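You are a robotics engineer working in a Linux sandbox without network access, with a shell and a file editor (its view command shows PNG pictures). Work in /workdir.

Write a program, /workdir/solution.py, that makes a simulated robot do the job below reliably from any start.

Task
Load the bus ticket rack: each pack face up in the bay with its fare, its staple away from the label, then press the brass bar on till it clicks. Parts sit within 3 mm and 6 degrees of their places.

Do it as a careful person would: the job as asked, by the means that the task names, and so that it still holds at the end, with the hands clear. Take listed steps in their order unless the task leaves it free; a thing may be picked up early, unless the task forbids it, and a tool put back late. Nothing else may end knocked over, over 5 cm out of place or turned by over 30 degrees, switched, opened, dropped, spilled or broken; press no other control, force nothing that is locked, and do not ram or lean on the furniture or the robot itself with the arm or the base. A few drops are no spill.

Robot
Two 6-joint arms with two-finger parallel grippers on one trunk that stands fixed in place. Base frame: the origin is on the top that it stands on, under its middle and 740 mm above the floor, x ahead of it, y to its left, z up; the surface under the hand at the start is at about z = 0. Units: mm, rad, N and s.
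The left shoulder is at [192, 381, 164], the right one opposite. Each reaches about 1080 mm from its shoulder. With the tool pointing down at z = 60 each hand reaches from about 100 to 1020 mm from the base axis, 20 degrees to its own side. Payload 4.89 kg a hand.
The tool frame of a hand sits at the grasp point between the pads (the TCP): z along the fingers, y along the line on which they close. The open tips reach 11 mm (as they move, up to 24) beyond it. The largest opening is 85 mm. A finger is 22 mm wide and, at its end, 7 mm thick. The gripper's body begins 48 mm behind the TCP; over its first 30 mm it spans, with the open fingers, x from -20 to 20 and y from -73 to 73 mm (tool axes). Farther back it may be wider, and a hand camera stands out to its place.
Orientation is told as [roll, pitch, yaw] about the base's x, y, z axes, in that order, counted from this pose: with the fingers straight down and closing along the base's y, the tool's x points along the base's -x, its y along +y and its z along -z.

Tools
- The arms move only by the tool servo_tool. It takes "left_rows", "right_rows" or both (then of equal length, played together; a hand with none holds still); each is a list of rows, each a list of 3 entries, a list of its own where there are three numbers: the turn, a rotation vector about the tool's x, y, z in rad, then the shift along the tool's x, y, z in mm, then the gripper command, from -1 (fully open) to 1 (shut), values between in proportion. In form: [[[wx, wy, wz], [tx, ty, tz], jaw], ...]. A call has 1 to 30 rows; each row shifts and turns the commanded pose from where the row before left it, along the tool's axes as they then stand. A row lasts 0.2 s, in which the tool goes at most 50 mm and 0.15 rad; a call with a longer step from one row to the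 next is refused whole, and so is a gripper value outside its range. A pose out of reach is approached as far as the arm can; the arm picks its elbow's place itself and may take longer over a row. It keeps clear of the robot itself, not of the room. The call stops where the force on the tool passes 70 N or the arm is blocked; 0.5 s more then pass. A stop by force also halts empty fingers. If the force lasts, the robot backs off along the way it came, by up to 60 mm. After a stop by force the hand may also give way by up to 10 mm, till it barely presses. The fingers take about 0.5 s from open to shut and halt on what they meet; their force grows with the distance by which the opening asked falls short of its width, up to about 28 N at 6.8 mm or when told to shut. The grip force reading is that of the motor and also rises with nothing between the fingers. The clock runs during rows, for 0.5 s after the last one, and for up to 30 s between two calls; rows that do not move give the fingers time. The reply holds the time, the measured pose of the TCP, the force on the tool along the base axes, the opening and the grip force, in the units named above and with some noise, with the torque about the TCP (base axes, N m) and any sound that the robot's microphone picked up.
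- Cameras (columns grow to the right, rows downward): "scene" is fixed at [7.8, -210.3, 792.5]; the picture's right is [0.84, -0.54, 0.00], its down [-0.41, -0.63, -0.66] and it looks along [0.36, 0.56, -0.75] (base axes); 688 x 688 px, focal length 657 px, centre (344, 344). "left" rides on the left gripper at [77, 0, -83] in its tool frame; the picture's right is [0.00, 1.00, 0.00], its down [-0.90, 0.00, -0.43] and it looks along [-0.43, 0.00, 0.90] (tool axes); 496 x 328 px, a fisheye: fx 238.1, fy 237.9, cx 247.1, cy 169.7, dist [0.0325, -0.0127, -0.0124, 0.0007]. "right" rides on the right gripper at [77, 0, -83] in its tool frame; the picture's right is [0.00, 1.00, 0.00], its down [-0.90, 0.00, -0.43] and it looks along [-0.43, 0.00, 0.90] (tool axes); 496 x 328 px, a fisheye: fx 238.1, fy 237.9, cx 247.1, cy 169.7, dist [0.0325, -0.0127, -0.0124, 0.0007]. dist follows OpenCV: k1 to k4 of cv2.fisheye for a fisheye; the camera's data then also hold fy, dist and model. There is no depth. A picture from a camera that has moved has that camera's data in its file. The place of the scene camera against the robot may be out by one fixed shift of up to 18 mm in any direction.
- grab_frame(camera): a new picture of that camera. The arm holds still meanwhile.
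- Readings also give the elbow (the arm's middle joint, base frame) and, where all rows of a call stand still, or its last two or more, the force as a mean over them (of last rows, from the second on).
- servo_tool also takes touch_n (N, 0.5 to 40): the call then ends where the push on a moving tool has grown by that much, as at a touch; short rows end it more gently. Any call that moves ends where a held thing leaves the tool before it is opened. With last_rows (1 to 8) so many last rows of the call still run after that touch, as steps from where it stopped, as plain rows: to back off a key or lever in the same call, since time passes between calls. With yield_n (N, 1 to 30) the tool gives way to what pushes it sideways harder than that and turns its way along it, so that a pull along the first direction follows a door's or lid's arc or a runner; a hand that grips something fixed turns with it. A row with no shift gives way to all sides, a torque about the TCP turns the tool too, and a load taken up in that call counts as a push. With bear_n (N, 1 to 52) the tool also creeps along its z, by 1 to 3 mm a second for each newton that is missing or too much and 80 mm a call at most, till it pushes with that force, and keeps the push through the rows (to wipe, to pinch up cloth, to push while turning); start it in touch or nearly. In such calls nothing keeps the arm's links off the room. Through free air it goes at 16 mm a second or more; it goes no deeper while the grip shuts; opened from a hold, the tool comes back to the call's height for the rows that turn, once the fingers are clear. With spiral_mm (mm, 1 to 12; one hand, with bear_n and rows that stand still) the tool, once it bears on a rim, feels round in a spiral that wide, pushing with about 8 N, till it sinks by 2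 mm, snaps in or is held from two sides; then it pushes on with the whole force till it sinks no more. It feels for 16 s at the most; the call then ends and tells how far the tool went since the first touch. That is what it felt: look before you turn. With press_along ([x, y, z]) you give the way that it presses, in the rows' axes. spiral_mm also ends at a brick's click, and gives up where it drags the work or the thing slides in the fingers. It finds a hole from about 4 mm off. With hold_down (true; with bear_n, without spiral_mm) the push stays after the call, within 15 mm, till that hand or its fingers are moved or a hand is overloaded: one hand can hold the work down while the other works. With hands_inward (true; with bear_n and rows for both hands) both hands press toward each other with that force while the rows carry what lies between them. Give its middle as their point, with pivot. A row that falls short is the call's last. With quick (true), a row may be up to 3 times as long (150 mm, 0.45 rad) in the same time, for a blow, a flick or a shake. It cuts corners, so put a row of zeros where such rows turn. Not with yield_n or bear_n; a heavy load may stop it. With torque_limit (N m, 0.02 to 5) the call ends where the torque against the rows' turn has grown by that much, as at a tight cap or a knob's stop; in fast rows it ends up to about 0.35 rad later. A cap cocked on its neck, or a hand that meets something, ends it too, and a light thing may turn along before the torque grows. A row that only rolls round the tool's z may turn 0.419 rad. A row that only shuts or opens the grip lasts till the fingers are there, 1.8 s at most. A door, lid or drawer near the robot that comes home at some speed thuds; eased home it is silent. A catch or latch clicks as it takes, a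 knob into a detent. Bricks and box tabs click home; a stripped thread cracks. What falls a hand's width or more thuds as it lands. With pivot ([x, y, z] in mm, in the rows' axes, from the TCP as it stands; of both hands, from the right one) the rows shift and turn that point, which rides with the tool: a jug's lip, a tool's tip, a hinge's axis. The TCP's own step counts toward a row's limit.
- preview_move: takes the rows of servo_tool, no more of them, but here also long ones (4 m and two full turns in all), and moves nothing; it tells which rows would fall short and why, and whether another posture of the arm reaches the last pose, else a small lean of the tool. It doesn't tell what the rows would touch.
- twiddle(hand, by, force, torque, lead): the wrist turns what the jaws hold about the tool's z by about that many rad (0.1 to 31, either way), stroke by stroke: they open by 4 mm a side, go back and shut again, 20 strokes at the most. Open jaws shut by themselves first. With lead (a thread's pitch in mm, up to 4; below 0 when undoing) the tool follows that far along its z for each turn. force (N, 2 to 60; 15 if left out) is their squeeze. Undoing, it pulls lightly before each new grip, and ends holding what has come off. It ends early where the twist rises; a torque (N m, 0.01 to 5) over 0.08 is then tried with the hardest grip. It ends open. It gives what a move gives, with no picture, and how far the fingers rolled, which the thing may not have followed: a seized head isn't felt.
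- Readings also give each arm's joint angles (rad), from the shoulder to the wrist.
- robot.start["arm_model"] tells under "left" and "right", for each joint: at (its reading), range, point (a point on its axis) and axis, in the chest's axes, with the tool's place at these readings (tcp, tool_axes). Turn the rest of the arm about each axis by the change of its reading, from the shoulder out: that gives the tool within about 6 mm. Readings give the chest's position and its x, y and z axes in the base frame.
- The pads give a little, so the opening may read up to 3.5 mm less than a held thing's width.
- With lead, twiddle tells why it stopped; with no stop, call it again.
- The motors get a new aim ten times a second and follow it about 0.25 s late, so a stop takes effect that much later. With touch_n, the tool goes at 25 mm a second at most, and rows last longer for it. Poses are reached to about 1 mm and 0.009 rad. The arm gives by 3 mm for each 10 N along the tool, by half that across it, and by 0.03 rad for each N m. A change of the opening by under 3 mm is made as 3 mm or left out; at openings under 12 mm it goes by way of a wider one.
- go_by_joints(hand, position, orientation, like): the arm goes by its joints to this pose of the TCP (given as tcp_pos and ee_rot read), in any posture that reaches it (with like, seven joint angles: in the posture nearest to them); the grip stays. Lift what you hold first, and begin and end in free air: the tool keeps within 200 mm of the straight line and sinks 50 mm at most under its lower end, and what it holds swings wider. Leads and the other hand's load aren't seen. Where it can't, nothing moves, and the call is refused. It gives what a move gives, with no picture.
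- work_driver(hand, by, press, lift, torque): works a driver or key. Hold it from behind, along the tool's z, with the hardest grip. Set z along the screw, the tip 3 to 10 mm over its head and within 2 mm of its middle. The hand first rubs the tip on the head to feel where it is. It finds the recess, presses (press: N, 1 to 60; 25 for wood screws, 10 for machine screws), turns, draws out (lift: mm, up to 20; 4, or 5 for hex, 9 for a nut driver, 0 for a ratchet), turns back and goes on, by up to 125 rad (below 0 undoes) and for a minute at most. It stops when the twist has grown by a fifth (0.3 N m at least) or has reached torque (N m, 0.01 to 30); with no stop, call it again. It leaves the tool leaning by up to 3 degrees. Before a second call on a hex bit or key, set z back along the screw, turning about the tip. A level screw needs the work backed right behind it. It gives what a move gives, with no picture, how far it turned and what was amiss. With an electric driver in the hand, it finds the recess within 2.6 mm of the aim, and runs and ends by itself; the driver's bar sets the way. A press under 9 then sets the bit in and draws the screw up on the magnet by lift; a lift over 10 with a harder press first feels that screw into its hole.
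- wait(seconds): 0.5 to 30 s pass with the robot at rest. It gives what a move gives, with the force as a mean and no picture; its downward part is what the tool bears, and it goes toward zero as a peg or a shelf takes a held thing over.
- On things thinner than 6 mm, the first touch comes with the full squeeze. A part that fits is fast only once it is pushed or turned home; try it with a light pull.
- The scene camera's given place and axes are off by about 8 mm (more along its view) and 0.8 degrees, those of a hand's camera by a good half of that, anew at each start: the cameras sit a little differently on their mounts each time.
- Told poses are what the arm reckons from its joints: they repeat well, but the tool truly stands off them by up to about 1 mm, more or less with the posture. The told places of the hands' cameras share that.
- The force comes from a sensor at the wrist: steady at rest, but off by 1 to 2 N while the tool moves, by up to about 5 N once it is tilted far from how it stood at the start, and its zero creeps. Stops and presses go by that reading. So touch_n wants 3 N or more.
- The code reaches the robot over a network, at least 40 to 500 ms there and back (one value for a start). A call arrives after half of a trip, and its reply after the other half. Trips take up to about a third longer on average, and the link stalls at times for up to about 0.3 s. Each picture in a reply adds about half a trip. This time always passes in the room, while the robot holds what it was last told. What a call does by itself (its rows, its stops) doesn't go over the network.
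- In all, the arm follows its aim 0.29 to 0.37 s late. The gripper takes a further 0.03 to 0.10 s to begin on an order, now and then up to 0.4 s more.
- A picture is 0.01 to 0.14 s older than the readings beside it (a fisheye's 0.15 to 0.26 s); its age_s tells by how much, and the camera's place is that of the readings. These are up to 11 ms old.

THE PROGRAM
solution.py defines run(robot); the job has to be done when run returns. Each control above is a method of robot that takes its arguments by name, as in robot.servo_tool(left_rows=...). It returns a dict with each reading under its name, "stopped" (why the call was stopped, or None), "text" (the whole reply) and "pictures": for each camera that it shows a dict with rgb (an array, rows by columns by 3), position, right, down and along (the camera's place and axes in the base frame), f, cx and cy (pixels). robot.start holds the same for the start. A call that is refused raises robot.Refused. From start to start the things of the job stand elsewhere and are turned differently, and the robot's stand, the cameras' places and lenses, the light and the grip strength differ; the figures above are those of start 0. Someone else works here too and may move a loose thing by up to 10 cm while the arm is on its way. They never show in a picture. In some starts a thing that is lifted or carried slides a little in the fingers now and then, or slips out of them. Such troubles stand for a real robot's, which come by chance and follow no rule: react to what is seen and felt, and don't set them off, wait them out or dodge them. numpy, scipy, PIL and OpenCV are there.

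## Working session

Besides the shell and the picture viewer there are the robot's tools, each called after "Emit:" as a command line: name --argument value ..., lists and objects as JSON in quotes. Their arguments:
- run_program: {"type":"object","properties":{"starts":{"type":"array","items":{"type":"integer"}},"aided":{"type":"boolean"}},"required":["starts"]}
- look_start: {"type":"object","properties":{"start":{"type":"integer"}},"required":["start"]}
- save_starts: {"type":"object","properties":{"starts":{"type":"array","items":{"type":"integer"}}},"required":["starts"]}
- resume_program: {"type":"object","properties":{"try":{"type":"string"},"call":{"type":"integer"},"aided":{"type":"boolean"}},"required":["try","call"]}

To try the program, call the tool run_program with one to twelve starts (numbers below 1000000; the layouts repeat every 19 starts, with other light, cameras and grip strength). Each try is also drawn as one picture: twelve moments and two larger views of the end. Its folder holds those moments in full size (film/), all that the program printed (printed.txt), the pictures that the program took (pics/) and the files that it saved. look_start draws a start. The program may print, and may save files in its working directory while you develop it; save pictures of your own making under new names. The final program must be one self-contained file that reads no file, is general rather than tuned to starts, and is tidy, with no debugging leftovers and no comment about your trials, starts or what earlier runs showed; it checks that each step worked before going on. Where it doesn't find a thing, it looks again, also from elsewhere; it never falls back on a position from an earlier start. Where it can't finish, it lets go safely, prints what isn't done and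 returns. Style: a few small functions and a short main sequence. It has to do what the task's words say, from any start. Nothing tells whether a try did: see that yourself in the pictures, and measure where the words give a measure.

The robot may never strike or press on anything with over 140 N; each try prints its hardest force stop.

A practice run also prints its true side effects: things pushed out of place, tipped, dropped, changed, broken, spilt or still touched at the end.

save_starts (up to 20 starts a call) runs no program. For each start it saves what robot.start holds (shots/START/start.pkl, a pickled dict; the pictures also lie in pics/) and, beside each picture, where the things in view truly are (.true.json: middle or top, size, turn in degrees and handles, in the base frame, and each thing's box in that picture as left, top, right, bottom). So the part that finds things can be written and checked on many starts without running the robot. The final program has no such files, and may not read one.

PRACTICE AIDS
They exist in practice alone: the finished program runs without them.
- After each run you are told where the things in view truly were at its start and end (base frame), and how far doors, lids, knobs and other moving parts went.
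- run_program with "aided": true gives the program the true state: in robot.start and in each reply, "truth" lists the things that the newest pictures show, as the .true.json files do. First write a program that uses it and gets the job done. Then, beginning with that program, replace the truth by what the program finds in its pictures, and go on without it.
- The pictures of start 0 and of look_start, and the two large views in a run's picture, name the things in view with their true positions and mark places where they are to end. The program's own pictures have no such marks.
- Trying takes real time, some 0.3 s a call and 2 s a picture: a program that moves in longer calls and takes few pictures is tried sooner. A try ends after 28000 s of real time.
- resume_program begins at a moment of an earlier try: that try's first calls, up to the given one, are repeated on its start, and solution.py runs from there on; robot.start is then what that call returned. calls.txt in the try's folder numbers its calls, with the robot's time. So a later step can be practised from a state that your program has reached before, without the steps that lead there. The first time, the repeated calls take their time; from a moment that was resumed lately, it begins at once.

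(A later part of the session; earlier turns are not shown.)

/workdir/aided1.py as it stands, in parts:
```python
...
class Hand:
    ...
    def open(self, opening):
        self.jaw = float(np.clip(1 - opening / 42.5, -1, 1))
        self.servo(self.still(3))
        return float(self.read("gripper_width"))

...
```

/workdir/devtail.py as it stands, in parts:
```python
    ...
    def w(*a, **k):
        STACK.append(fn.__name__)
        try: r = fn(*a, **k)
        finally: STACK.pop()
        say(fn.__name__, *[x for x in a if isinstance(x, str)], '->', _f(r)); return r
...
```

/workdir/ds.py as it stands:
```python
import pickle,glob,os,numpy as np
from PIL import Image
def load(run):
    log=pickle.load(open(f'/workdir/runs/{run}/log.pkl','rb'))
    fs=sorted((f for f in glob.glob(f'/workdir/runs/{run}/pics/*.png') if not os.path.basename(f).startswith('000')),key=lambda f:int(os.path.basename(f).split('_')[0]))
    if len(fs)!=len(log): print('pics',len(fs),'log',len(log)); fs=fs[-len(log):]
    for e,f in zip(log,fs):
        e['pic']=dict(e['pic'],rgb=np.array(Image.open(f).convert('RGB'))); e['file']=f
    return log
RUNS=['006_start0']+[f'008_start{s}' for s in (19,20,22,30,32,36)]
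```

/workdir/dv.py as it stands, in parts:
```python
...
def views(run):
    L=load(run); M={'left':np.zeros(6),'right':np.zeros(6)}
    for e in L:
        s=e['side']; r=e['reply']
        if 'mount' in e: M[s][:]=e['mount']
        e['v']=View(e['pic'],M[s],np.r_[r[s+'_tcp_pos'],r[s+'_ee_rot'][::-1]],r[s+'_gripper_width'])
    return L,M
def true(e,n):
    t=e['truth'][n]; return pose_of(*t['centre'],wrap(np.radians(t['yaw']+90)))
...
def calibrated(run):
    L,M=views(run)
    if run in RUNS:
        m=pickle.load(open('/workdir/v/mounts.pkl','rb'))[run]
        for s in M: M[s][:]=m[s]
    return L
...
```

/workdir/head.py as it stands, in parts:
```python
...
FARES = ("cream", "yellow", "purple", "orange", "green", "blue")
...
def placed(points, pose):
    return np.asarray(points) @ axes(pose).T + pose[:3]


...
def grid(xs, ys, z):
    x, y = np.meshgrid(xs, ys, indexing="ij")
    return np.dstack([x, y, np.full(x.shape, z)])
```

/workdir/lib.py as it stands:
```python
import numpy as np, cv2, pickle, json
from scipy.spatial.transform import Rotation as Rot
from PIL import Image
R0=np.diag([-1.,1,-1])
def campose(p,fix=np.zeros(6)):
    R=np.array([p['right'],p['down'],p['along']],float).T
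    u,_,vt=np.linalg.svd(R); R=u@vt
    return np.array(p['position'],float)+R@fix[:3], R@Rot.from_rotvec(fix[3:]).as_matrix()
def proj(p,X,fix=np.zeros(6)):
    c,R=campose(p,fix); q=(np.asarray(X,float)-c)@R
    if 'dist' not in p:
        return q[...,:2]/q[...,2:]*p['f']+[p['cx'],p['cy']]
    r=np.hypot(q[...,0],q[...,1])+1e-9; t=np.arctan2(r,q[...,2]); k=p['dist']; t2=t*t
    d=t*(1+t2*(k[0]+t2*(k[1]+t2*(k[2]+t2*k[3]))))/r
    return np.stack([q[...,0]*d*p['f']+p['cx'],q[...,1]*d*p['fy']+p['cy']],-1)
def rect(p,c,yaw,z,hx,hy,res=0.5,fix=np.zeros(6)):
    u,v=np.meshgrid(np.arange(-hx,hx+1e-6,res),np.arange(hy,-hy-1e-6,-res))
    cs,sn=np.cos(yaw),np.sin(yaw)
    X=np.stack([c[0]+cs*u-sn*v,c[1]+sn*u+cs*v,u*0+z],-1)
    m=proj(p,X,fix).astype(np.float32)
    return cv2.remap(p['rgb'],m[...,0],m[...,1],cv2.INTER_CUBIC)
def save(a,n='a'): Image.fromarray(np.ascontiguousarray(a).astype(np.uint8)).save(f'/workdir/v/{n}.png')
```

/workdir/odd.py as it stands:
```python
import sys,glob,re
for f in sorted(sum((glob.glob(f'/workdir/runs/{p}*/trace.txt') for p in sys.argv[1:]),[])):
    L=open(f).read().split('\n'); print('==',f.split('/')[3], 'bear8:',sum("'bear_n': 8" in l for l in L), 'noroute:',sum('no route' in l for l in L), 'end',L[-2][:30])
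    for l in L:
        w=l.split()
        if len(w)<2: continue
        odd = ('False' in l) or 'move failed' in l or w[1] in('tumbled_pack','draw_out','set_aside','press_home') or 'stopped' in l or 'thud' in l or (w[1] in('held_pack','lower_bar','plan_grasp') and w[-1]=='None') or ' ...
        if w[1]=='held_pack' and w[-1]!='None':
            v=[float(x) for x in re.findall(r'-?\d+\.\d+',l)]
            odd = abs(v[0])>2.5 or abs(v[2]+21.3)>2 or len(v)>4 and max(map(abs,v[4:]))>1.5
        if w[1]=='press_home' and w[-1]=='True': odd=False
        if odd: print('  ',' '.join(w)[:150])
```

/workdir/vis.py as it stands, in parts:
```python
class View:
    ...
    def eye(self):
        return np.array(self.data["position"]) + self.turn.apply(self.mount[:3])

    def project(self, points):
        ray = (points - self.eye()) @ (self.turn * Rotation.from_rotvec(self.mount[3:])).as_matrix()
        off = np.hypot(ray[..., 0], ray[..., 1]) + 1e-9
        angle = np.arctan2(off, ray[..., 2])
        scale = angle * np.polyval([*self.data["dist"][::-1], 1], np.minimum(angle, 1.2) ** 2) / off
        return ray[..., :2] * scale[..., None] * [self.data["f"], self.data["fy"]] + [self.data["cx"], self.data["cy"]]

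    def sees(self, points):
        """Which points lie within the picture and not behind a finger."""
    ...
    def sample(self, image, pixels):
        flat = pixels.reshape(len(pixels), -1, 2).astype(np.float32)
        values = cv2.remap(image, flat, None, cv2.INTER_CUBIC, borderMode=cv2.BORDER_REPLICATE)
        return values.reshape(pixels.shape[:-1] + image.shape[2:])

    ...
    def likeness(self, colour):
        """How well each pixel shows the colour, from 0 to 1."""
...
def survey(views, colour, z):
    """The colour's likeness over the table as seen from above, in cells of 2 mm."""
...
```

Emit:
run_program --starts '[44,45,46,47,48,49,50]' --aided true

```text
start 44: the program ran to its end; ended at 430 s after 253 calls; force stops 0; side effects: none; picture: runs/013_start44/film.png
truly, at the start (base frame, mm): ticket rack middle [371.0, 255.0, 23.0], turned -95.0 degrees; cream ticket pack middle [246.0, 280.0, 7.0], turned 68.0 degrees; yellow ticket pack middle [240.0, 216.0, 7.0], turned 95.0 degrees; purple ticket pack middle [142.0, 124.0, 7.0], turned 154.0 degrees; orange ticket pack middle [112.0, 287.0, 7.0], turned 132.0 degrees; green ticket pack middle [265.0, -62.0, 7.0], turned -89.0 degrees; blue ticket pack middle [399.0, -34.0, 7.0], turned 1.0 degrees; keeper bar middle [473.0, 260.0, 11.0], turned -91.0 degrees; leaflet middle [639.0, 248.0, 133.0], turned -91.0 degrees; letter r block middle [325.0, -112.0, 12.0], turned -101.0 degrees; letter k block middle [455.0, -175.0, 12.0], turned -95.0 degrees; letter j block middle [390.0, -175.0, 12.0], turned -93.0 degrees; letter u block middle [260.0, -112.0, 12.0], turned -83.0 degrees; letter l block middle [325.0, -175.0, 12.0], turned -96.0 degrees
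truly, at the end (base frame, mm): ticket rack middle [371.0, 256.0, 23.0], turned -95.0 degrees; cream ticket pack middle [391.0, 379.0, 27.0], turned -95.0 degrees; yellow ticket pack middle [386.0, 330.0, 27.0], turned -95.0 degrees; purple ticket pack middle [381.0, 280.0, 27.0], turned -96.0 degrees; orange ticket pack middle [377.0, 229.0, 27.0], turned -95.0 degrees; green ticket pack middle [371.0, 181.0, 27.0], turned -95.0 degrees; blue ticket pack middle [368.0, 131.0, 27.0], turned -96.0 degrees; keeper bar middle [393.0, 254.0, 46.0], turned -95.0 degrees; leaflet middle [639.0, 248.0, 133.0], turned -91.0 degrees; letter r block middle [325.0, -112.0, 12.0], turned -101.0 degrees
Done: all six packs are in their bays and the bar has clicked on.

start 45: the program ran to its end; ended at 406 s after 229 calls; force stops 0; side effects: none; picture: runs/013_start45/film.png
truly, at the start (base frame, mm): ticket rack middle [377.0, 230.0, 23.0], turned -90.0 degrees; cream ticket pack middle [283.0, -15.0, 7.0], turned -50.0 degrees; yellow ticket pack middle [220.0, 183.0, 7.0], turned 89.0 degrees; purple ticket pack middle [189.0, 79.0, 7.0], turned -72.0 degrees; orange ticket pack middle [329.0, 462.0, 7.0], turned 168.0 degrees; green ticket pack middle [287.0, 238.0, 7.0], turned -4.0 degrees; blue ticket pack middle [234.0, 366.0, 7.0], turned 63.0 degrees; keeper bar middle [478.0, 205.0, 11.0], turned -89.0 degrees; leaflet middle [610.0, 225.0, 133.0], turned -90.0 degrees; letter r block middle [325.0, -112.0, 12.0], turned -101.0 degrees; letter k block middle [455.0, -175.0, 12.0], turned -95.0 degrees; letter j block middle [390.0, -175.0, 12.0], turned -93.0 degrees; letter u block middle [260.0, -112.0, 12.0], turned -83.0 degrees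; letter l block middle [325.0, -175.0, 12.0], turned -96.0 degrees; letter u block middle [260.0, -175.0, 12.0], turned -101.0 degrees
truly, at the end (base frame, mm): ticket rack middle [378.0, 230.0, 23.0], turned -90.0 degrees; cream ticket pack middle [386.0, 355.0, 27.0], turned -90.0 degrees; yellow ticket pack middle [385.0, 305.0, 27.0], turned -90.0 degrees; purple ticket pack middle [385.0, 256.0, 27.0], turned -90.0 degrees; orange ticket pack middle [386.0, 205.0, 27.0], turned -90.0 degrees; green ticket pack middle [385.0, 155.0, 27.0], turned -90.0 degrees; blue ticket pack middle [386.0, 106.0, 27.0], turned -90.0 degrees; keeper bar middle [399.0, 230.0, 46.0], turned -90.0 degrees; leaflet middle [639.0, -330.0, 133.0], turned -90.0 degrees; leaflet middle [610.0, 225.0, 133.0], turned -90.0 degrees; type chase middle [375.0, -330.0, 8.0], turned -90.0 degrees; letter k block middle [455.0, -175.0, 12.0], turned -95.0 degrees; letter j block middle [390.0, -175.0, 12.0], turned -93.0 degrees; letter l block middle [325.0, -175.0, 12.0], turned -96.0 degrees; letter u block middle [260.0, -175.0, 12.0], turned -101.0 degrees; letter r block middle [325.0, -112.0, 12.0], turned -101.0 degrees
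Done: all six packs are in their bays and the bar has clicked on.

start 46: the program ran to its end; ended at 383 s after 256 calls; force stops 0; side effects: none; picture: runs/013_start46/film.png
truly, at the start (base frame, mm): ticket rack middle [388.0, 232.0, 23.0], turned -93.0 degrees; cream ticket pack middle [249.0, 441.0, 7.0], turned -73.0 degrees; yellow ticket pack middle [293.0, 314.0, 7.0], turned 174.0 degrees; purple ticket pack middle [461.0, -26.0, 7.0], turned -49.0 degrees; orange ticket pack middle [270.0, 19.0, 7.0], turned -46.0 degrees; green ticket pack middle [199.0, 357.0, 7.0], turned -136.0 degrees; blue ticket pack middle [278.0, 140.0, 7.0], turned -166.0 degrees; keeper bar middle [482.0, 276.0, 11.0], turned -90.0 degrees; letter k block middle [455.0, -175.0, 12.0], turned -95.0 degrees; letter r block middle [325.0, -112.0, 12.0], turned -101.0 degrees; letter j block middle [390.0, -175.0, 12.0], turned -93.0 degrees; leaflet middle [625.0, 261.0, 133.0], turned -93.0 degrees; letter l block middle [325.0, -175.0, 12.0], turned -96.0 degrees; letter u block middle [260.0, -112.0, 12.0], turned -83.0 degrees; letter u block middle [260.0, -175.0, 12.0], turned -101.0 degrees; leaflet middle [639.0, -330.0, 133.0], turned -90.0 degrees
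truly, at the end (base frame, mm): ticket rack middle [388.0, 232.0, 23.0], turned -93.0 degrees; cream ticket pack middle [402.0, 357.0, 27.0], turned -93.0 degrees; yellow ticket pack middle [400.0, 307.0, 27.0], turned -93.0 degrees; purple ticket pack middle [397.0, 257.0, 27.0], turned -93.0 degrees; orange ticket pack middle [394.0, 207.0, 27.0], turned -93.0 degrees; green ticket pack middle [392.0, 157.0, 27.0], turned -93.0 degrees; blue ticket pack middle [390.0, 107.0, 27.0], turned -93.0 degrees; keeper bar middle [410.0, 231.0, 46.0], turned -93.0 degrees; leaflet middle [625.0, 261.0, 133.0], turned -93.0 degrees; letter r block middle [325.0, -112.0, 12.0], turned -101.0 degrees; letter u block middle [260.0, -112.0, 12.0], turned -83.0 degrees
Done: all six packs are in their bays and the bar has clicked on.

start 47: the program ran to its end; ended at 381 s after 216 calls; force stops 0; side effects: none; picture: runs/013_start47/film.png
truly, at the start (base frame, mm): ticket rack middle [384.0, 257.0, 23.0], turned -88.0 degrees; cream ticket pack middle [295.0, 14.0, 7.0], turned -169.0 degrees; yellow ticket pack middle [139.0, 262.0, 7.0], turned -78.0 degrees; purple ticket pack middle [259.0, 162.0, 7.0], turned -81.0 degrees; orange ticket pack middle [344.0, 538.0, 7.0], turned -128.0 degrees; green ticket pack middle [160.0, 2.0, 7.0], turned 127.0 degrees; blue ticket pack middle [233.0, 278.0, 7.0], turned -45.0 degrees; keeper bar middle [488.0, 183.0, 11.0], turned -94.0 degrees; leaflet middle [641.0, 235.0, 133.0], turned -91.0 degrees; letter r block middle [325.0, -112.0, 12.0], turned -101.0 degrees; letter k block middle [455.0, -175.0, 12.0], turned -95.0 degrees; letter j block middle [390.0, -175.0, 12.0], turned -93.0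 degrees; letter u block middle [260.0, -112.0, 12.0], turned -83.0 degrees; letter l block middle [325.0, -175.0, 12.0], turned -96.0 degrees; letter u block middle [260.0, -175.0, 12.0], turned -101.0 degrees
truly, at the end (base frame, mm): ticket rack middle [384.0, 257.0, 23.0], turned -88.0 degrees; cream ticket pack middle [388.0, 382.0, 27.0], turned -88.0 degrees; yellow ticket pack middle [389.0, 332.0, 27.0], turned -88.0 degrees; purple ticket pack middle [391.0, 283.0, 27.0], turned -88.0 degrees; orange ticket pack middle [393.0, 232.0, 27.0], turned -88.0 degrees; green ticket pack middle [395.0, 183.0, 27.0], turned -88.0 degrees; blue ticket pack middle [397.0, 133.0, 27.0], turned -88.0 degrees; keeper bar middle [406.0, 258.0, 46.0], turned -88.0 degrees; leaflet middle [639.0, -330.0, 133.0], turned -90.0 degrees; type chase middle [375.0, -330.0, 8.0], turned -90.0 degrees; leaflet middle [641.0, 235.0, 133.0], turned -91.0 degrees; letter k block middle [455.0, -175.0, 12.0], turned -95.0 degrees; letter j block middle [390.0, -175.0, 12.0], turned -93.0 degrees; letter l block middle [325.0, -175.0, 12.0], turned -96.0 degrees; letter u block middle [260.0, -175.0, 12.0], turned -101.0 degrees; letter r block middle [325.0, -112.0, 12.0], turned -101.0 degrees
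Done: all six packs are in their bays and the bar has clicked on.

start 48: the program ran to its end; ended at 387 s after 242 calls; force stops 0; side effects: none; picture: runs/013_start48/film.png
truly, at the start (base frame, mm): ticket rack middle [378.0, 194.0, 23.0], turned -90.0 degrees; cream ticket pack middle [197.0, 345.0, 7.0], turned -166.0 degrees; yellow ticket pack middle [324.0, 475.0, 7.0], turned 26.0 degrees; purple ticket pack middle [185.0, 70.0, 7.0], turned -42.0 degrees; orange ticket pack middle [123.0, 239.0, 7.0], turned -39.0 degrees; green ticket pack middle [234.0, 245.0, 7.0], turned -57.0 degrees; blue ticket pack middle [242.0, -28.0, 7.0], turned 152.0 degrees; keeper bar middle [494.0, 128.0, 11.0], turned -102.0 degrees; letter r block middle [325.0, -112.0, 12.0], turned -101.0 degrees; letter u block middle [260.0, -112.0, 12.0], turned -83.0 degrees; leaflet middle [650.0, 213.0, 133.0], turned -90.0 degrees; letter j block middle [390.0, -175.0, 12.0], turned -93.0 degrees; letter l block middle [325.0, -175.0, 12.0], turned -96.0 degrees; letter k block middle [455.0, -175.0, 12.0], turned -95.0 degrees; letter u block middle [260.0, -175.0, 12.0], turned -101.0 degrees
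truly, at the end (base frame, mm): ticket rack middle [378.0, 194.0, 23.0], turned -90.0 degrees; cream ticket pack middle [386.0, 319.0, 27.0], turned -90.0 degrees; yellow ticket pack middle [386.0, 269.0, 27.0], turned -90.0 degrees; purple ticket pack middle [386.0, 219.0, 27.0], turned -90.0 degrees; orange ticket pack middle [386.0, 169.0, 27.0], turned -90.0 degrees; green ticket pack middle [386.0, 118.0, 27.0], turned -90.0 degrees; blue ticket pack middle [386.0, 69.0, 27.0], turned -90.0 degrees; keeper bar middle [400.0, 194.0, 46.0], turned -90.0 degrees; leaflet middle [639.0, -330.0, 133.0], turned -90.0 degrees; type chase middle [375.0, -330.0, 8.0], turned -90.0 degrees; leaflet middle [650.0, 213.0, 133.0], turned -90.0 degrees; letter k block middle [455.0, -175.0, 12.0], turned -95.0 degrees; letter j block middle [390.0, -175.0, 12.0], turned -93.0 degrees; letter l block middle [325.0, -175.0, 12.0], turned -96.0 degrees; letter r block middle [325.0, -112.0, 12.0], turned -101.0 degrees; letter u block middle [260.0, -175.0, 12.0], turned -101.0 degrees
Done: all six packs are in their bays and the bar has clicked on.

start 49: the program ran to its end; ended at 502 s after 261 calls; force stops 0; side effects: none; picture: runs/013_start49/film.png
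truly, at the start (base frame, mm): ticket rack middle [367.0, 162.0, 23.0], turned 91.0 degrees; cream ticket pack middle [173.0, 158.0, 7.0], turned -170.0 degrees; yellow ticket pack middle [256.0, 297.0, 7.0], turned 99.0 degrees; purple ticket pack middle [133.0, 248.0, 7.0], turned -168.0 degrees; orange ticket pack middle [183.0, 370.0, 7.0], turned -49.0 degrees; green ticket pack middle [247.0, 155.0, 7.0], turned 21.0 degrees; blue ticket pack middle [283.0, -82.0, 7.0], turned -7.0 degrees; keeper bar middle [481.0, 103.0, 11.0], turned 93.0 degrees; leaflet middle [629.0, 184.0, 133.0], turned -93.0 degrees; letter r block middle [325.0, -162.0, 12.0], turned -101.0 degrees; letter k block middle [455.0, -225.0, 12.0], turned -95.0 degrees; letter j block middle [390.0, -225.0, 12.0], turned -93.0 degrees; letter u block middle [260.0, -162.0, 12.0], turned -83.0 degrees; letter l block middle [325.0, -225.0, 12.0], turned -96.0 degrees; letter u block middle [260.0, -225.0, 12.0], turned -101.0 degrees
truly, at the end (base frame, mm): ticket rack middle [367.0, 162.0, 23.0], turned 91.0 degrees; cream ticket pack middle [363.0, 37.0, 27.0], turned 91.0 degrees; yellow ticket pack middle [361.0, 87.0, 27.0], turned 91.0 degrees; purple ticket pack middle [360.0, 137.0, 27.0], turned 91.0 degrees; orange ticket pack middle [359.0, 188.0, 27.0], turned 91.0 degrees; green ticket pack middle [358.0, 237.0, 27.0], turned 91.0 degrees; blue ticket pack middle [357.0, 287.0, 27.0], turned 91.0 degrees; keeper bar middle [346.0, 162.0, 46.0], turned 91.0 degrees; leaflet middle [629.0, 184.0, 133.0], turned -93.0 degrees; letter r block middle [325.0, -162.0, 12.0], turned -101.0 degrees; letter u block middle [260.0, -162.0, 12.0], turned -83.0 degrees
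Done: all six packs are in their bays and the bar has clicked on.

start 50: the program ran to its end; ended at 417 s after 246 calls; force stops 0; side effects: none; picture: runs/013_start50/film.png
truly, at the start (base frame, mm): ticket rack middle [391.0, 246.0, 23.0], turned -91.0 degrees; cream ticket pack middle [186.0, 228.0, 7.0], turned 93.0 degrees; yellow ticket pack middle [175.0, 323.0, 7.0], turned -127.0 degrees; purple ticket pack middle [274.0, 294.0, 7.0], turned 174.0 degrees; orange ticket pack middle [150.0, 164.0, 7.0], turned 72.0 degrees; green ticket pack middle [260.0, 153.0, 7.0], turned -29.0 degrees; blue ticket pack middle [269.0, 21.0, 7.0], turned -60.0 degrees; keeper bar middle [481.0, 231.0, 11.0], turned -89.0 degrees; leaflet middle [626.0, 227.0, 133.0], turned -86.0 degrees; letter k block middle [455.0, -175.0, 12.0], turned -95.0 degrees; letter r block middle [325.0, -112.0, 12.0], turned -101.0 degrees; letter j block middle [390.0, -175.0, 12.0], turned -93.0 degrees; letter l block middle [325.0, -175.0, 12.0], turned -96.0 degrees; letter u block middle [260.0, -112.0, 12.0], turned -83.0 degrees; letter u block middle [260.0, -175.0, 12.0], turned -101.0 degrees; leaflet middle [639.0, -330.0, 133.0], turned -90.0 degrees
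truly, at the end (base frame, mm): ticket rack middle [391.0, 246.0, 23.0], turned -91.0 degrees; cream ticket pack middle [400.0, 371.0, 27.0], turned -91.0 degrees; yellow ticket pack middle [399.0, 321.0, 27.0], turned -90.0 degrees; purple ticket pack middle [399.0, 271.0, 27.0], turned -91.0 degrees; orange ticket pack middle [398.0, 221.0, 27.0], turned -90.0 degrees; green ticket pack middle [398.0, 171.0, 27.0], turned -91.0 degrees; blue ticket pack middle [397.0, 121.0, 27.0], turned -91.0 degrees; keeper bar middle [413.0, 246.0, 46.0], turned -91.0 degrees; leaflet middle [626.0, 227.0, 133.0], turned -86.0 degrees; letter r block middle [325.0, -112.0, 12.0], turned -101.0 degrees
Done: all six packs are in their bays and the bar has clicked on.
```

```bash
cd /workdir && python3 odd.py 013 | grep -v "move failed"; sed -n 30,125p runs/012_start38/trace.txt | grep -v "search\|move failed" | cut -c1-150
```

```text
== 013_start44 bear8: 2 noroute: 6 end 422 fit_bar -> None
   85 held_pack -> (0.2 0.1 -27.4 -0.0)
   123 held_pack -> (-1.1 -0.1 -25.7 0.0)
   162 held_pack -> (-0.3 -0.6 -24.4 180.0)
   273 set_aside orange -> None
   335 servo {} (239.8 169.9 83.4 22.7) [1.1, 0.6, -0.4] 0.0 stopped in row 23 (right hand): the held thing left the tool; the commanded pose is now th
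== 013_start45 bear8: 2 noroute: 0 end 397 fit_bar -> None
== 013_start46 bear8: 2 noroute: 5 end 376 fit_bar -> None
   117 tumbled_pack orange -> None
== 013_start47 bear8: 0 noroute: 0 end 373 fit_bar -> None
   95 held_pack -> (0.8 0.1 -23.5 0.0)
   226 held_pack -> (-0.2 -0.1 -23.6 -0.0 0.0 -0.0)
== 013_start48 bear8: 1 noroute: 0 end 378 fit_bar -> None
   81 held_pack -> (-0.1 -0.2 -26.2 0.0)
   158 servo {} (374.4 169.0 83.6 -179.0 -0.2 -0.2) [0.1, -0.3, 0.0] 0.0 stopped in row 13 (right hand): the held thing left the tool; the commanded pose
   160 in_bay orange -> False
   206 held_pack -> (0.7 -0.2 -24.6 0.0)
   210 servo {'touch_n': 6} (384.6 119.8 59.0 0.4 0.0 0.2) [0.5, 0.0, 0.9] 0.0 stopped in row 3 (right hand): the held thing left the tool; the commanded
== 013_start49 bear8: 1 noroute: 14 end 492 fit_bar -> None
   100 held_pack -> (-0.8 -0.7 -23.4 0.0)
   370 set_aside orange -> None
== 013_start50 bear8: 2 noroute: 0 end 408 fit_bar -> None
59   plan_grasp -> [(225.9 111.7 28.3 49.1),32.00,0.00]
63   look 9 (225.9 112.1 95.9 49.2 0.0 -0.1)
63   flat_pack purple -> [(225.7 111.6 7.0 48.9),0.76]
63   plan_grasp -> [(225.7 111.6 28.3 48.9),32.00,0.00]
65  approach_pack purple -> [(225.7 111.6 7.0 48.9),[(225.7 111.6 28.3 48.9),32.00,0.00]]
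69   servo {'touch_n': 6} (226.1 111.8 27.9 48.7 0.0 -0.1) [1.4, 0.4, 0.5] 45.9 
72  take -> True
76   look 10 (379.7 250.0 84.0 3.2 -0.1 0.3)
76   held_pack -> (-0.7 0.1 -20.5 -0.0)
76    fit_edges -> [(373.4 224.5 24.0 2.9),0.94]
76   check_rack -> True
80   servo {'touch_n': 6} (380.4 250.1 54.3 2.9 0.1 0.0) [0.4, 0.3, 0.4] 32.1 
83   servo {'touch_n': 4} (380.6 249.8 48.0 2.9 0.1 0.0) [0.6, 0.1, 1.0] 32.1 touch
85  insert purple -> None
86  look 11 (380.7 250.0 84.4 2.9 0.1 0.0)
86   fit_edges -> [(373.5 224.2 24.0 2.9),0.97]
86  check_rack -> True
86  in_bay purple -> True
86 load_pack purple -> None
88   plan_grasp -> [(334.9 208.2 28.3 103.0),32.00,0.00]
94   look 12 (335.1 208.3 95.3 102.9 0.1 0.1)
94   flat_pack cream -> [(333.1 300.9 7.0 -78.0),0.36]
94   plan_grasp -> [(333.1 300.9 28.3 -78.0),32.00,0.00]
103   look 13 (333.1 300.9 95.6 -78.2 0.1 0.3)
103   flat_pack cream -> [(332.4 190.6 7.0 -79.1),0.14]
103   plan_grasp -> [(332.4 190.6 28.3 -79.1),32.00,0.00]
106   look 14 (332.3 190.5 96.1 -79.2 -0.2 0.0)
106   flat_pack cream -> [(346.0 77.4 7.0 -81.8),0.35]
106   plan_grasp -> [(346.0 77.4 28.3 -81.8),32.00,0.00]
109   look 15 (346.1 77.3 96.1 -82.0 0.1 0.1)
109   flat_pack cream -> [(341.4 101.5 7.0 95.4),0.27]
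111    look 16 (334.7 118.4 114.8 -82.0 0.1 0.1)
116    look 17 (312.7 90.7 114.4 8.0 0.1 -0.4)
122    look 18 (341.6 69.7 115.2 98.3 0.0 0.2)
128    look 19 (362.6 97.3 115.1 -171.9 0.0 0.2)
128   tumbled_pack cream -> (341.4 109.3 16.5 93.3 -1.7 -103.5)
133   plan_grasp -> [(335.3 108.9 31.2 3.3 -20.1 -0.0),64.00,1.40]
142  approach_pack cream -> [(341.4 109.3 16.5 93.3 -1.7 -103.5),[(335.3 108.9 31.2 3.3 -20.1 -0.0),64.00,1.40]]
146   servo {'touch_n': 6} (335.5 109.2 41.2 3.3 -20.3 0.0) [0.5, -2.1, 3.0] 75.3 touch
147  take -> False
149   plan_grasp -> [(341.7 109.6 28.3 93.3),32.00,0.00]
154   look 20 (341.7 108.9 95.6 93.3 -0.2 -0.1)
154   flat_pack cream -> [(337.2 147.7 7.0 -97.4),0.27]
154   plan_grasp -> [(337.2 147.7 28.3 -97.4),32.00,0.00]
164   look 21 (337.2 147.2 95.7 -97.3 0.1 0.0)
164   flat_pack cream -> [(213.5 200.5 7.0 175.3),0.73]
164   plan_grasp -> [(213.5 200.5 28.3 175.3),32.00,0.00]
175  approach_pack cream -> [(213.5 200.5 7.0 175.3),[(213.5 200.5 28.3 175.3),32.00,0.00]]
179   servo {'touch_n': 6} (213.4 200.4 28.6 175.0 -0.3 0.1) [0.8, -0.8, 0.5] 45.9 
182  take -> True
185   servo {} (240.5 169.7 83.8 120.5 0.1 -0.2) [0.6, -0.6, -0.2] 0.0 stopped in row 10 (right hand): the held thing left the tool; the commanded pos
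185  insert cream -> None
187   plan_grasp -> [(240.5 169.7 28.3 120.5),32.00,0.00]
189   look 22 (240.5 169.5 96.6 120.5 0.1 -0.2)
189   flat_pack cream -> [(240.7 170.4 7.0 135.9),0.78]
189   plan_grasp -> [(240.7 170.4 28.3 135.9),32.00,0.00]
191  approach_pack cream -> [(240.7 170.4 7.0 135.9),[(240.7 170.4 28.3 135.9),32.00,0.00]]
195   servo {'touch_n': 6} (239.9 170.3 28.5 135.9 0.1 -0.2) [0.9, -0.7, 0.0] 45.6 
198  take -> True
200   servo {} (240.0 170.4 83.9 103.6 0.0 0.1) [0.6, -0.7, -0.4] 0.0 stopped in row 7 (right hand): the held thing left the tool; the commanded pose 
200  insert cream -> None
202   plan_grasp -> [(240.0 170.4 28.3 103.6),32.00,0.00]
204   look 23 (240.2 170.4 96.4 103.5 0.0 0.1)
204   flat_pack cream -> [(240.6 170.5 7.0 118.5),0.78]
204   plan_grasp -> [(240.6 170.5 28.3 118.5),32.00,0.00]
206  approach_pack cream -> [(240.6 170.5 7.0 118.5),[(240.6 170.5 28.3 118.5),32.00,0.00]]
210   servo {'touch_n': 6} (240.2 170.2 27.9 118.3 0.0 0.1) [0.4, 0.0, 0.1] 46.5 
213   servo {} (240.5 171.1 83.9 118.3 0.0 0.1) [1.5, -0.6, 0.1] 0.0 stopped in row 4 (right hand): the held thing left the tool; the commanded pose i
213  take -> True
213  insert cream -> None
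215   plan_grasp -> [(240.5 171.1 28.3 118.3),32.00,0.00]
217   look 24 (240.5 170.8 96.1 118.3 0.0 0.1)
217   flat_pack cream -> [(240.9 170.7 7.0 118.7),0.76]
217   plan_grasp -> [(240.9 170.7 28.3 118.7),32.00,0.00]
219  approach_pack cream -> [(240.9 170.7 7.0 118.7),[(240.9 170.7 28.3 118.7),32.00,0.00]]
223   servo {'touch_n': 6} (241.0 170.8 28.5 118.8 0.0 0.1) [0.7, -0.8, 0.6] 46.5 
226  take -> True
232   look 25 (374.8 349.1 84.4 3.0 -0.3 0.1)
232   held_pack -> (0.4 -0.1 -21.2 -0.0)
232    fit_edges -> [(373.3 224.1 24.0 2.7),0.96]
```

```bash
cd /workdir && grep -h "search\|flat_pack" runs/012_start38/trace.txt | head -16; sed -n 14,75p runs/013_start46/trace.txt | cut -c1-130; cat > t1.py <<'E'
from dv import *
import sys
run=sys.argv[1]; col=sys.argv[2]
L=calibrated(run); V=[e['v'] for e in L[:4]]
p,c=survey(V,col,12)
top=0;w=1e-6
for v in V:
    ray=v.eye()-p; st=v.sees(p)*(ray[...,2]/np.linalg.norm(ray,axis=2))**6
    top=top+st[...,None]*v.sample(v.rgb,v.project(p)); w=w+st
top=top/w[...,None]
im=np.vstack([top[::-1,::-1],np.dstack([c*255]*3)[::-1,::-1]]).clip(0,255).astype(np.uint8)
save(cv2.resize(im,None,fx=1.5,fy=1.5))
E
python3 t1.py 012_start38 cream
```

```text
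24 search wood -> [0.81,(374.0 222.0 24.0 2.2)]
48  search wood -> [0.79,(372.0 226.0 24.0 3.5)]
48 search cream -> [0.57,(336.0 202.0 12.0 -90.0)]
48 flat_pack cream -> [(334.9 208.2 7.0 103.0),0.26]
48 search yellow -> [0.95,(368.0 474.0 12.0 81.9)]
48 flat_pack yellow -> [(367.2 473.9 7.0 79.8),0.72]
48 search purple -> [0.94,(228.0 112.0 12.0 46.1)]
48 flat_pack purple -> [(225.9 111.7 7.0 49.1),0.75]
48 search orange -> [0.66,(262.0 342.0 12.0 -4.1)]
48 flat_pack orange -> [(260.5 341.9 7.0 -2.4),0.76]
48 search green -> [0.90,(100.0 312.0 12.0 -11.2)]
48 flat_pack green -> [(96.7 312.8 7.0 -12.0),0.75]
48 search blue -> [0.96,(236.0 284.0 12.0 -18.4)]
48 flat_pack blue -> [(235.3 284.8 7.0 -16.2),0.79]
48 search brass -> [0.93,(470.0 238.0 5.0 0.9)]
63   search purple -> [0.98,(226.0 112.0 12.0 46.1)]
49  fit_edges -> [(387.6 231.4 24.0 -3.2),0.94]
49  fit_edges -> [(387.7 231.5 24.0 -2.8),0.93]
49 calibrate -> None
49 search cream -> [0.88,(248.0 440.0 12.0 17.4)]
49 flat_pack cream -> [(248.7 440.3 7.0 17.4),0.73]
49 search yellow -> [0.97,(294.0 314.0 12.0 81.9)]
49 flat_pack yellow -> [(293.1 314.1 7.0 -95.5),0.77]
49 search purple -> [0.88,(460.0 -26.0 12.0 38.9)]
49 flat_pack purple -> [(460.2 -26.4 7.0 42.1),0.41]
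49 search orange -> [0.87,(270.0 18.0 12.0 46.1)]
49 flat_pack orange -> [(269.8 18.5 7.0 44.4),0.78]
49 search green -> [0.96,(200.0 356.0 12.0 -47.0)]
49 flat_pack green -> [(198.7 356.5 7.0 -45.2),0.77]
49 search blue -> [0.97,(278.0 140.0 12.0 -75.7)]
49 flat_pack blue -> [(277.7 140.1 7.0 -74.8),0.60]
49 search brass -> [0.97,(482.0 276.0 5.0 -0.5)]
60   plan_grasp -> [(269.8 18.5 28.3 44.4),32.00,0.00]
64   look 9 (270.1 18.8 96.9 44.4 0.1 0.2)
64   search orange -> [0.96,(270.0 18.0 12.0 46.1)]
64   flat_pack orange -> [(270.6 18.4 7.0 44.6),0.77]
64   plan_grasp -> [(270.6 18.4 28.3 44.6),32.00,0.00]
66  approach_pack orange -> [(270.6 18.4 7.0 44.6),[(270.6 18.4 28.3 44.6),32.00,0.00]]
70   servo {'touch_n': 6} (270.8 17.9 29.0 44.4 0.1 0.1) [0.4, -0.3, -0.4] 46.0 
74  take -> True
74  insert orange -> None
76   plan_grasp -> [(270.6 18.4 28.3 44.6),32.00,0.00]
77   look 10 (270.7 18.1 96.8 44.8 0.1 0.1)
77   search orange -> [0.31,(204.0 72.0 12.0 53.2)]
82   look 11 (259.7 19.9 169.4 0.1 -0.1 0.0)
84   look 12 (259.8 229.8 169.9 0.1 -0.1 0.0)
84   no route (420.0 420.0 170.0 0.0)
87   look 13 (419.4 220.0 169.7 0.1 -0.1 0.0)
89   look 14 (419.2 19.9 169.4 0.1 -0.1 0.0)
89   search orange -> [0.40,(432.0 378.0 12.0 89.0)]
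89   flat_pack orange -> [(430.6 375.6 7.0 94.9),0.26]
89   plan_grasp -> [(430.6 375.6 28.3 94.9),32.00,0.00]
96   look 15 (430.6 375.6 96.8 95.1 -0.2 0.1)
96   search orange -> [0.45,(416.0 396.0 12.0 -4.1)]
96   flat_pack orange -> [(421.2 398.7 7.0 -23.4),0.26]
98    look 16 (418.1 371.4 115.4 95.1 -0.3 0.0)
106    look 17 (440.4 397.9 115.7 -175.2 0.1 0.1)
106    no route (413.8 420.9 115.0 274.9)
117    look 18 (391.1 394.5 115.0 5.2 0.3 -0.1)
117    search orange -> [0.31,(424.0 326.0 10.0 -39.9)]
117    search orange -> [0.37,(414.0 388.0 25.0 -4.1)]
117    search orange -> [0.27,(416.0 322.0 40.0 -25.5)]
117   tumbled_pack orange -> None
117   no route (330.0 520.0 170.0 -90.0)
126   look 19 (329.8 330.0 170.4 -89.9 0.1 0.0)
128   look 20 (259.6 200.8 171.1 -89.9 0.1 0.0)
130   look 21 (329.5 19.8 170.4 -90.0 0.1 0.0)
130   search orange -> [0.27,(206.0 76.0 12.0 53.2)]
130   flat_pack orange -> [(204.0 73.6 7.0 46.2),0.51]
130   plan_grasp -> [(204.0 73.6 28.3 46.2),32.00,0.00]
137   look 22 (203.5 73.4 96.9 46.2 0.0 -0.1)
137   search orange -> [0.93,(202.0 74.0 12.0 53.2)]
137   flat_pack orange -> [(203.4 74.7 7.0 51.4),0.77]
137   plan_grasp -> [(203.4 74.7 28.3 51.4),32.00,0.00]
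140  approach_pack orange -> [(203.4 74.7 7.0 51.4),[(203.4 74.7 28.3 51.4),32.00,0.00]]
143   servo {'touch_n': 6} (203.5 75.0 28.2 51.2 0.1 -0.1) [0.2, -0.7, -0.7] 46.4 
147  take -> True
151   look 23 (394.1 206.3 84.3 -2.7 -0.1 0.0)
```

View /workdir/v/a.png

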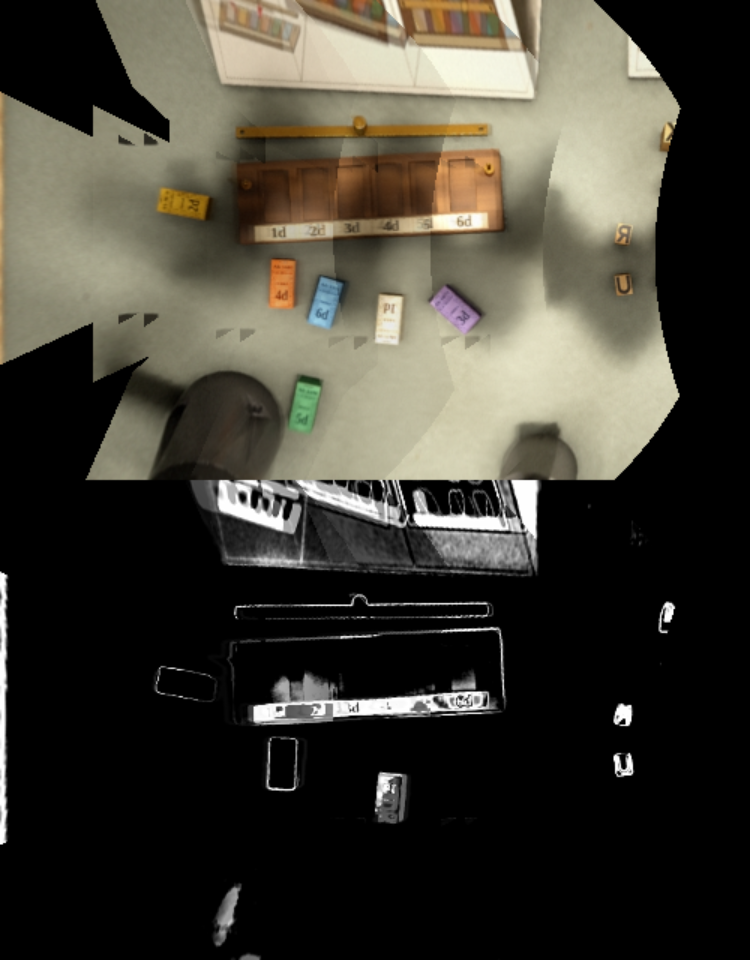

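```bash
cd /workdir && cat > t2.py <<'E'
from dv import *
import glob,os
runs=[os.path.basename(r) for r in sorted(glob.glob('runs/01[23]_*'))]+['010_start20','010_start30','009_start20']
rows=[]
for run in runs:
    L,M=views(run)
    for i,e in enumerate(L):
        v=e['v']; T=e['truth']
        if 'insert' in e['tag'] or 'lower_bar' in e['tag']: continue
        if not np.any(v.mount): continue
        def add(cls,pts):
            ok=v.sees(pts)
            if ok.mean()<0.9: return
            px=v.project(pts[ok])[None]
            ch=v.sample(v.chroma,px)[0]; rgb=v.sample(v.soft,px)[0]
            ray=v.eye()-pts.mean(0)
            rows.append((run,i,cls,np.median(ch,0),np.median(rgb,0),ray[2]/np.linalg.norm(ray), e['side'], (v.sample(v.likeness(cls if cls!='label' else 'cream'),px)[0]).mean()))
        for c in FARES:
            n=c+' ticket pack'
            if n in T:
                p=true(e,n)
                if abs(p[2]-7)<1 or abs(p[2]-27)<1: add(c,placed(grid(np.linspace(-28,28,12),np.linspace(-12,12,6),7).reshape(-1,3),p))
        if 'ticket rack' in T:
            p=true(e,'ticket rack'); p[2]=24
            for y in (-100,0,100):
                add('wood',placed(grid(np.linspace(-20,45,8),np.linspace(y-5,y+5,3),0).reshape(-1,3),p))
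                add('label',placed(grid(np.linspace(-46,-32,4),np.linspace(y-10,y+10,5),0).reshape(-1,3),p))
        if 'keeper bar' in T:
            p=true(e,'keeper bar')
            for y in (-90,90): add('brass',placed(grid(np.linspace(-3,3,3),np.linspace(y-40,y+40,9),-6).reshape(-1,3),p))
pickle.dump(rows,open('v/cols.pkl','wb')); print(len(rows))
E
python3 t2.py; cat > t3.py <<'E'
import pickle,numpy as np,cv2
from lib import save
rows=pickle.load(open('v/cols.pkl','rb'))
cols=dict(cream=(120,120,120),yellow=(200,200,0),purple=(160,0,220),orange=(255,110,0),green=(0,180,0),blue=(0,80,255),wood=(90,40,10),label=(255,120,200),brass=(0,200,200))
im=np.full((900,1400,3),255,np.uint8)
f=lambda c:(int(350+c[0]*330),int(600-c[1]*330))
for g in np.arange(-1,1.9,0.25):
    cv2.line(im,f((g,-1)),f((g,1.8)),(225,225,225) if abs(g)>0.01 else (0,0,0)); cv2.line(im,f((-1,g)),f((1.3,g)),(225,225,225) if abs(g)>0.01 else (0,0,0))
for r in rows:
    cv2.circle(im,f(r[3]),1,cols[r[2]],-1)
    if r[2] in('cream','wood','orange','label'): cv2.circle(im,(int(850+r[3][0]*450),int(880-r[4][0]*3.3)),1,cols[r[2]],-1)
save(im)
for c in cols:
    l=np.array([r[7] for r in rows if r[2]==c]); print(c,len(l),np.percentile(l,[2,10,25,50]).round(2))
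E
python3 t3.py
```

```text
4153
cream 245 [0.43 0.7  0.85 0.99]
yellow 296 [0.88 0.96 0.99 1.  ]
purple 255 [0.66 0.71 1.   1.  ]
orange 231 [0.09 0.36 0.71 0.93]
green 269 [0.66 0.74 1.   1.  ]
blue 275 [0.46 0.67 0.92 1.  ]
wood 1091 [0.02 0.48 0.71 1.  ]
label 1115 [0.33 0.84 1.   1.  ]
brass 376 [0.53 1.   1.   1.  ]
```

View /workdir/v/a.png

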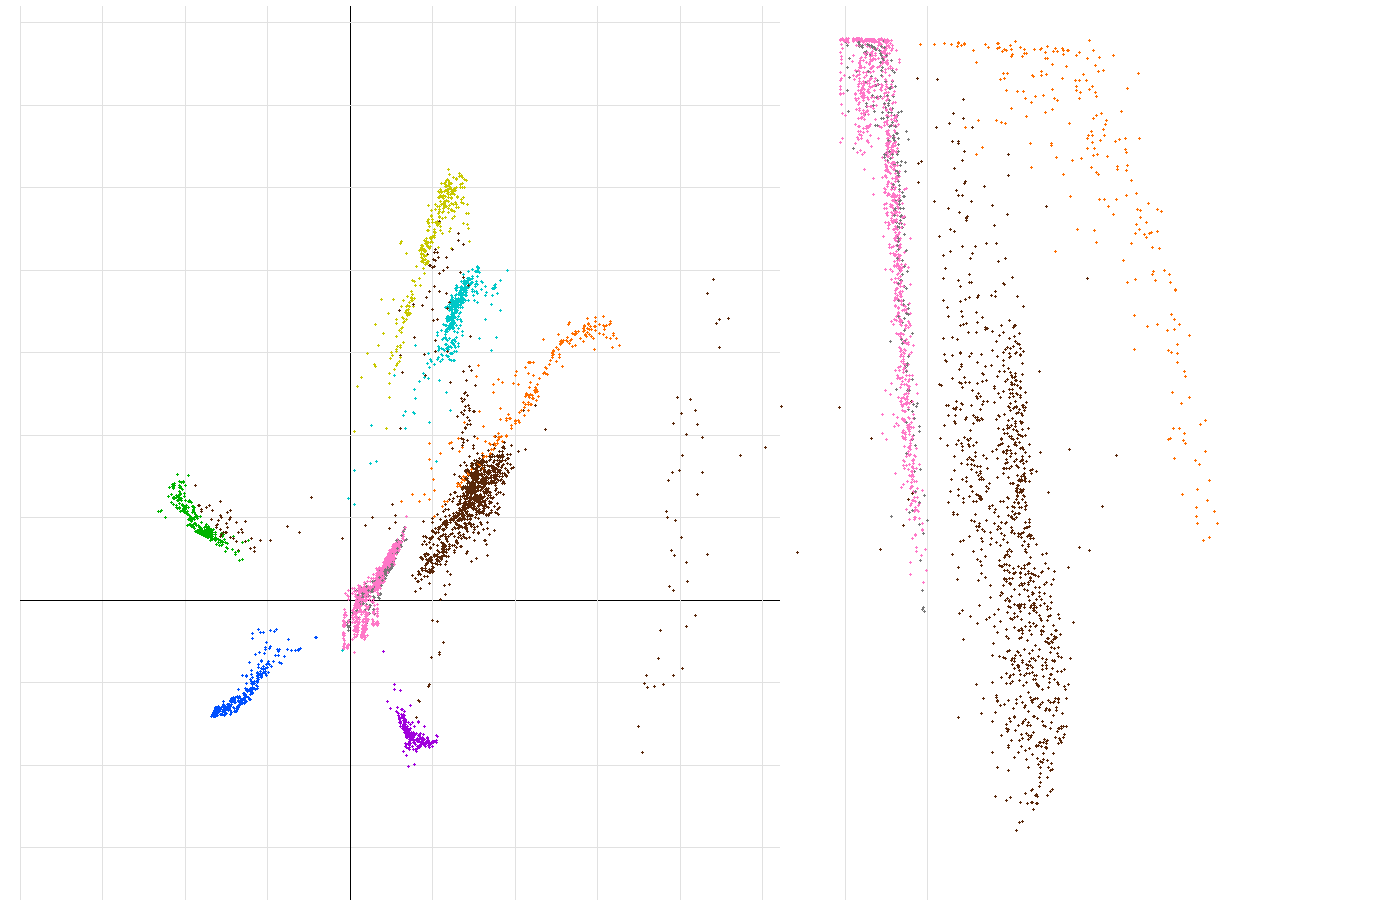

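```bash
cd /workdir && cat > t4.py <<'E'
import pickle,numpy as np
rows=pickle.load(open('v/cols.pkl','rb'))
for c in ('cream','orange','blue','purple','green','brass'):
    R=sorted([r for r in rows if r[2]==c],key=lambda r:r[7])
    for r in R[:24:3] if c in('cream','orange') else R[:9:3]: print(c,r[0],r[1],r[3].round(2),r[4].round(0),round(r[5],2),round(float(r[7]),2))
W=sorted([r for r in rows if r[2]=='wood'],key=lambda r:-r[4][0])
for r in W[:90:8]: print('wood',r[0],r[1],r[3].round(2),r[4].round(0),round(r[5],2),round(float(r[7]),2))
E
python3 t4.py
```

```text
cream 012_start38 17 [-0.   -0.09] [233. 229. 211.] 0.83 0.07
cream 012_start38 14 [-0.   -0.08] [239. 236. 216.] 0.79 0.31
cream 012_start38 12 [-0.   -0.06] [243. 238. 215.] 0.73 0.47
cream 012_start38 50 [0.11 0.1 ] [214. 189. 145.] 0.75 0.59
cream 012_start39 47 [0.12 0.11] [190. 183. 151.] 0.75 0.66
cream 013_start44 35 [0.16 0.16] [136. 107.  75.] 0.73 0.66
cream 013_start48 41 [0.13 0.12] [224. 211. 172.] 0.85 0.68
cream 013_start50 42 [0.09 0.07] [229. 202. 167.] 0.77 0.7
orange 012_start40 28 [0.26 0.25] [228. 184. 124.] 0.64 0.03
orange 013_start46 4 [0.28 0.28] [220. 173. 113.] 0.66 0.07
orange 012_start38 45 [0.23 0.32] [253. 197. 120.] 0.77 0.1
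orange 012_start42 34 [0.25 0.37] [253. 202. 119.] 0.62 0.18
orange 012_start42 30 [0.25 0.4 ] [253. 203. 117.] 0.68 0.23
orange 013_start50 2 [0.34 0.34] [242. 165. 100.] 0.82 0.27
orange 012_start42 41 [0.24 0.47] [254. 206. 108.] 0.95 0.31
orange 013_start50 4 [0.35 0.36] [229. 155.  93.] 0.64 0.34
blue 012_start42 35 [-0.11 -0.11] [215. 253. 254.] 0.55 0.14
blue 012_start38 44 [-0.16 -0.15] [215. 253. 253.] 0.55 0.37
blue 012_start42 39 [-0.19 -0.12] [182. 219. 246.] 0.77 0.47
purple 012_start39 4 [ 0.1  -0.16] [247. 232. 251.] 0.53 0.54
purple 012_start43 35 [ 0.22 -0.42] [ 89.  76. 107.] 0.95 0.66
purple 012_start41 34 [ 0.24 -0.44] [62. 40. 59.] 0.96 0.66
green 012_start42 41 [-0.31  0.18] [170. 246. 178.] 0.91 0.65
green 013_start47 38 [-0.41  0.21] [113. 172. 109.] 0.91 0.66
green 012_start42 39 [-0.38  0.19] [147. 212. 154.] 0.87 0.66
brass 012_start38 36 [-0.    0.31] [254. 253. 157.] 0.92 0.18
brass 012_start38 51 [0.06 0.53] [255. 234. 113.] 0.89 0.39
brass 013_start46 37 [0.26 0.42] [146. 115.  63.] 0.41 0.52
wood 013_start44 31 [0.15 0.88] [243. 216.  69.] 0.59 0.02
wood 012_start41 20 [0.24 1.07] [224. 174.  43.] 0.52 0.0
wood 013_start47 28 [0.23 0.92] [216. 176.  45.] 0.58 0.03
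wood 012_start38 47 [0.24 0.17] [207. 177. 123.] 0.82 0.71
wood 012_start38 46 [0.26 0.75] [201. 150.  42.] 0.62 0.21
wood 012_start38 23 [0.33 0.34] [193. 132.  75.] 0.74 1.0
wood 012_start38 44 [0.27 0.15] [188. 130.  91.] 0.81 0.68
wood 013_start46 36 [0.24 0.93] [182. 142.  50.] 0.59 0.25
wood 013_start46 14 [0.31 0.26] [177. 134.  88.] 0.88 1.0
wood 012_start42 29 [0.24 0.18] [175. 146. 108.] 0.88 0.74
wood 012_start42 35 [-0.27  0.18] [170. 234. 171.] 0.62 0.35
wood 010_start30 43 [0.25 0.09] [168. 135. 117.] 0.98 1.0
```

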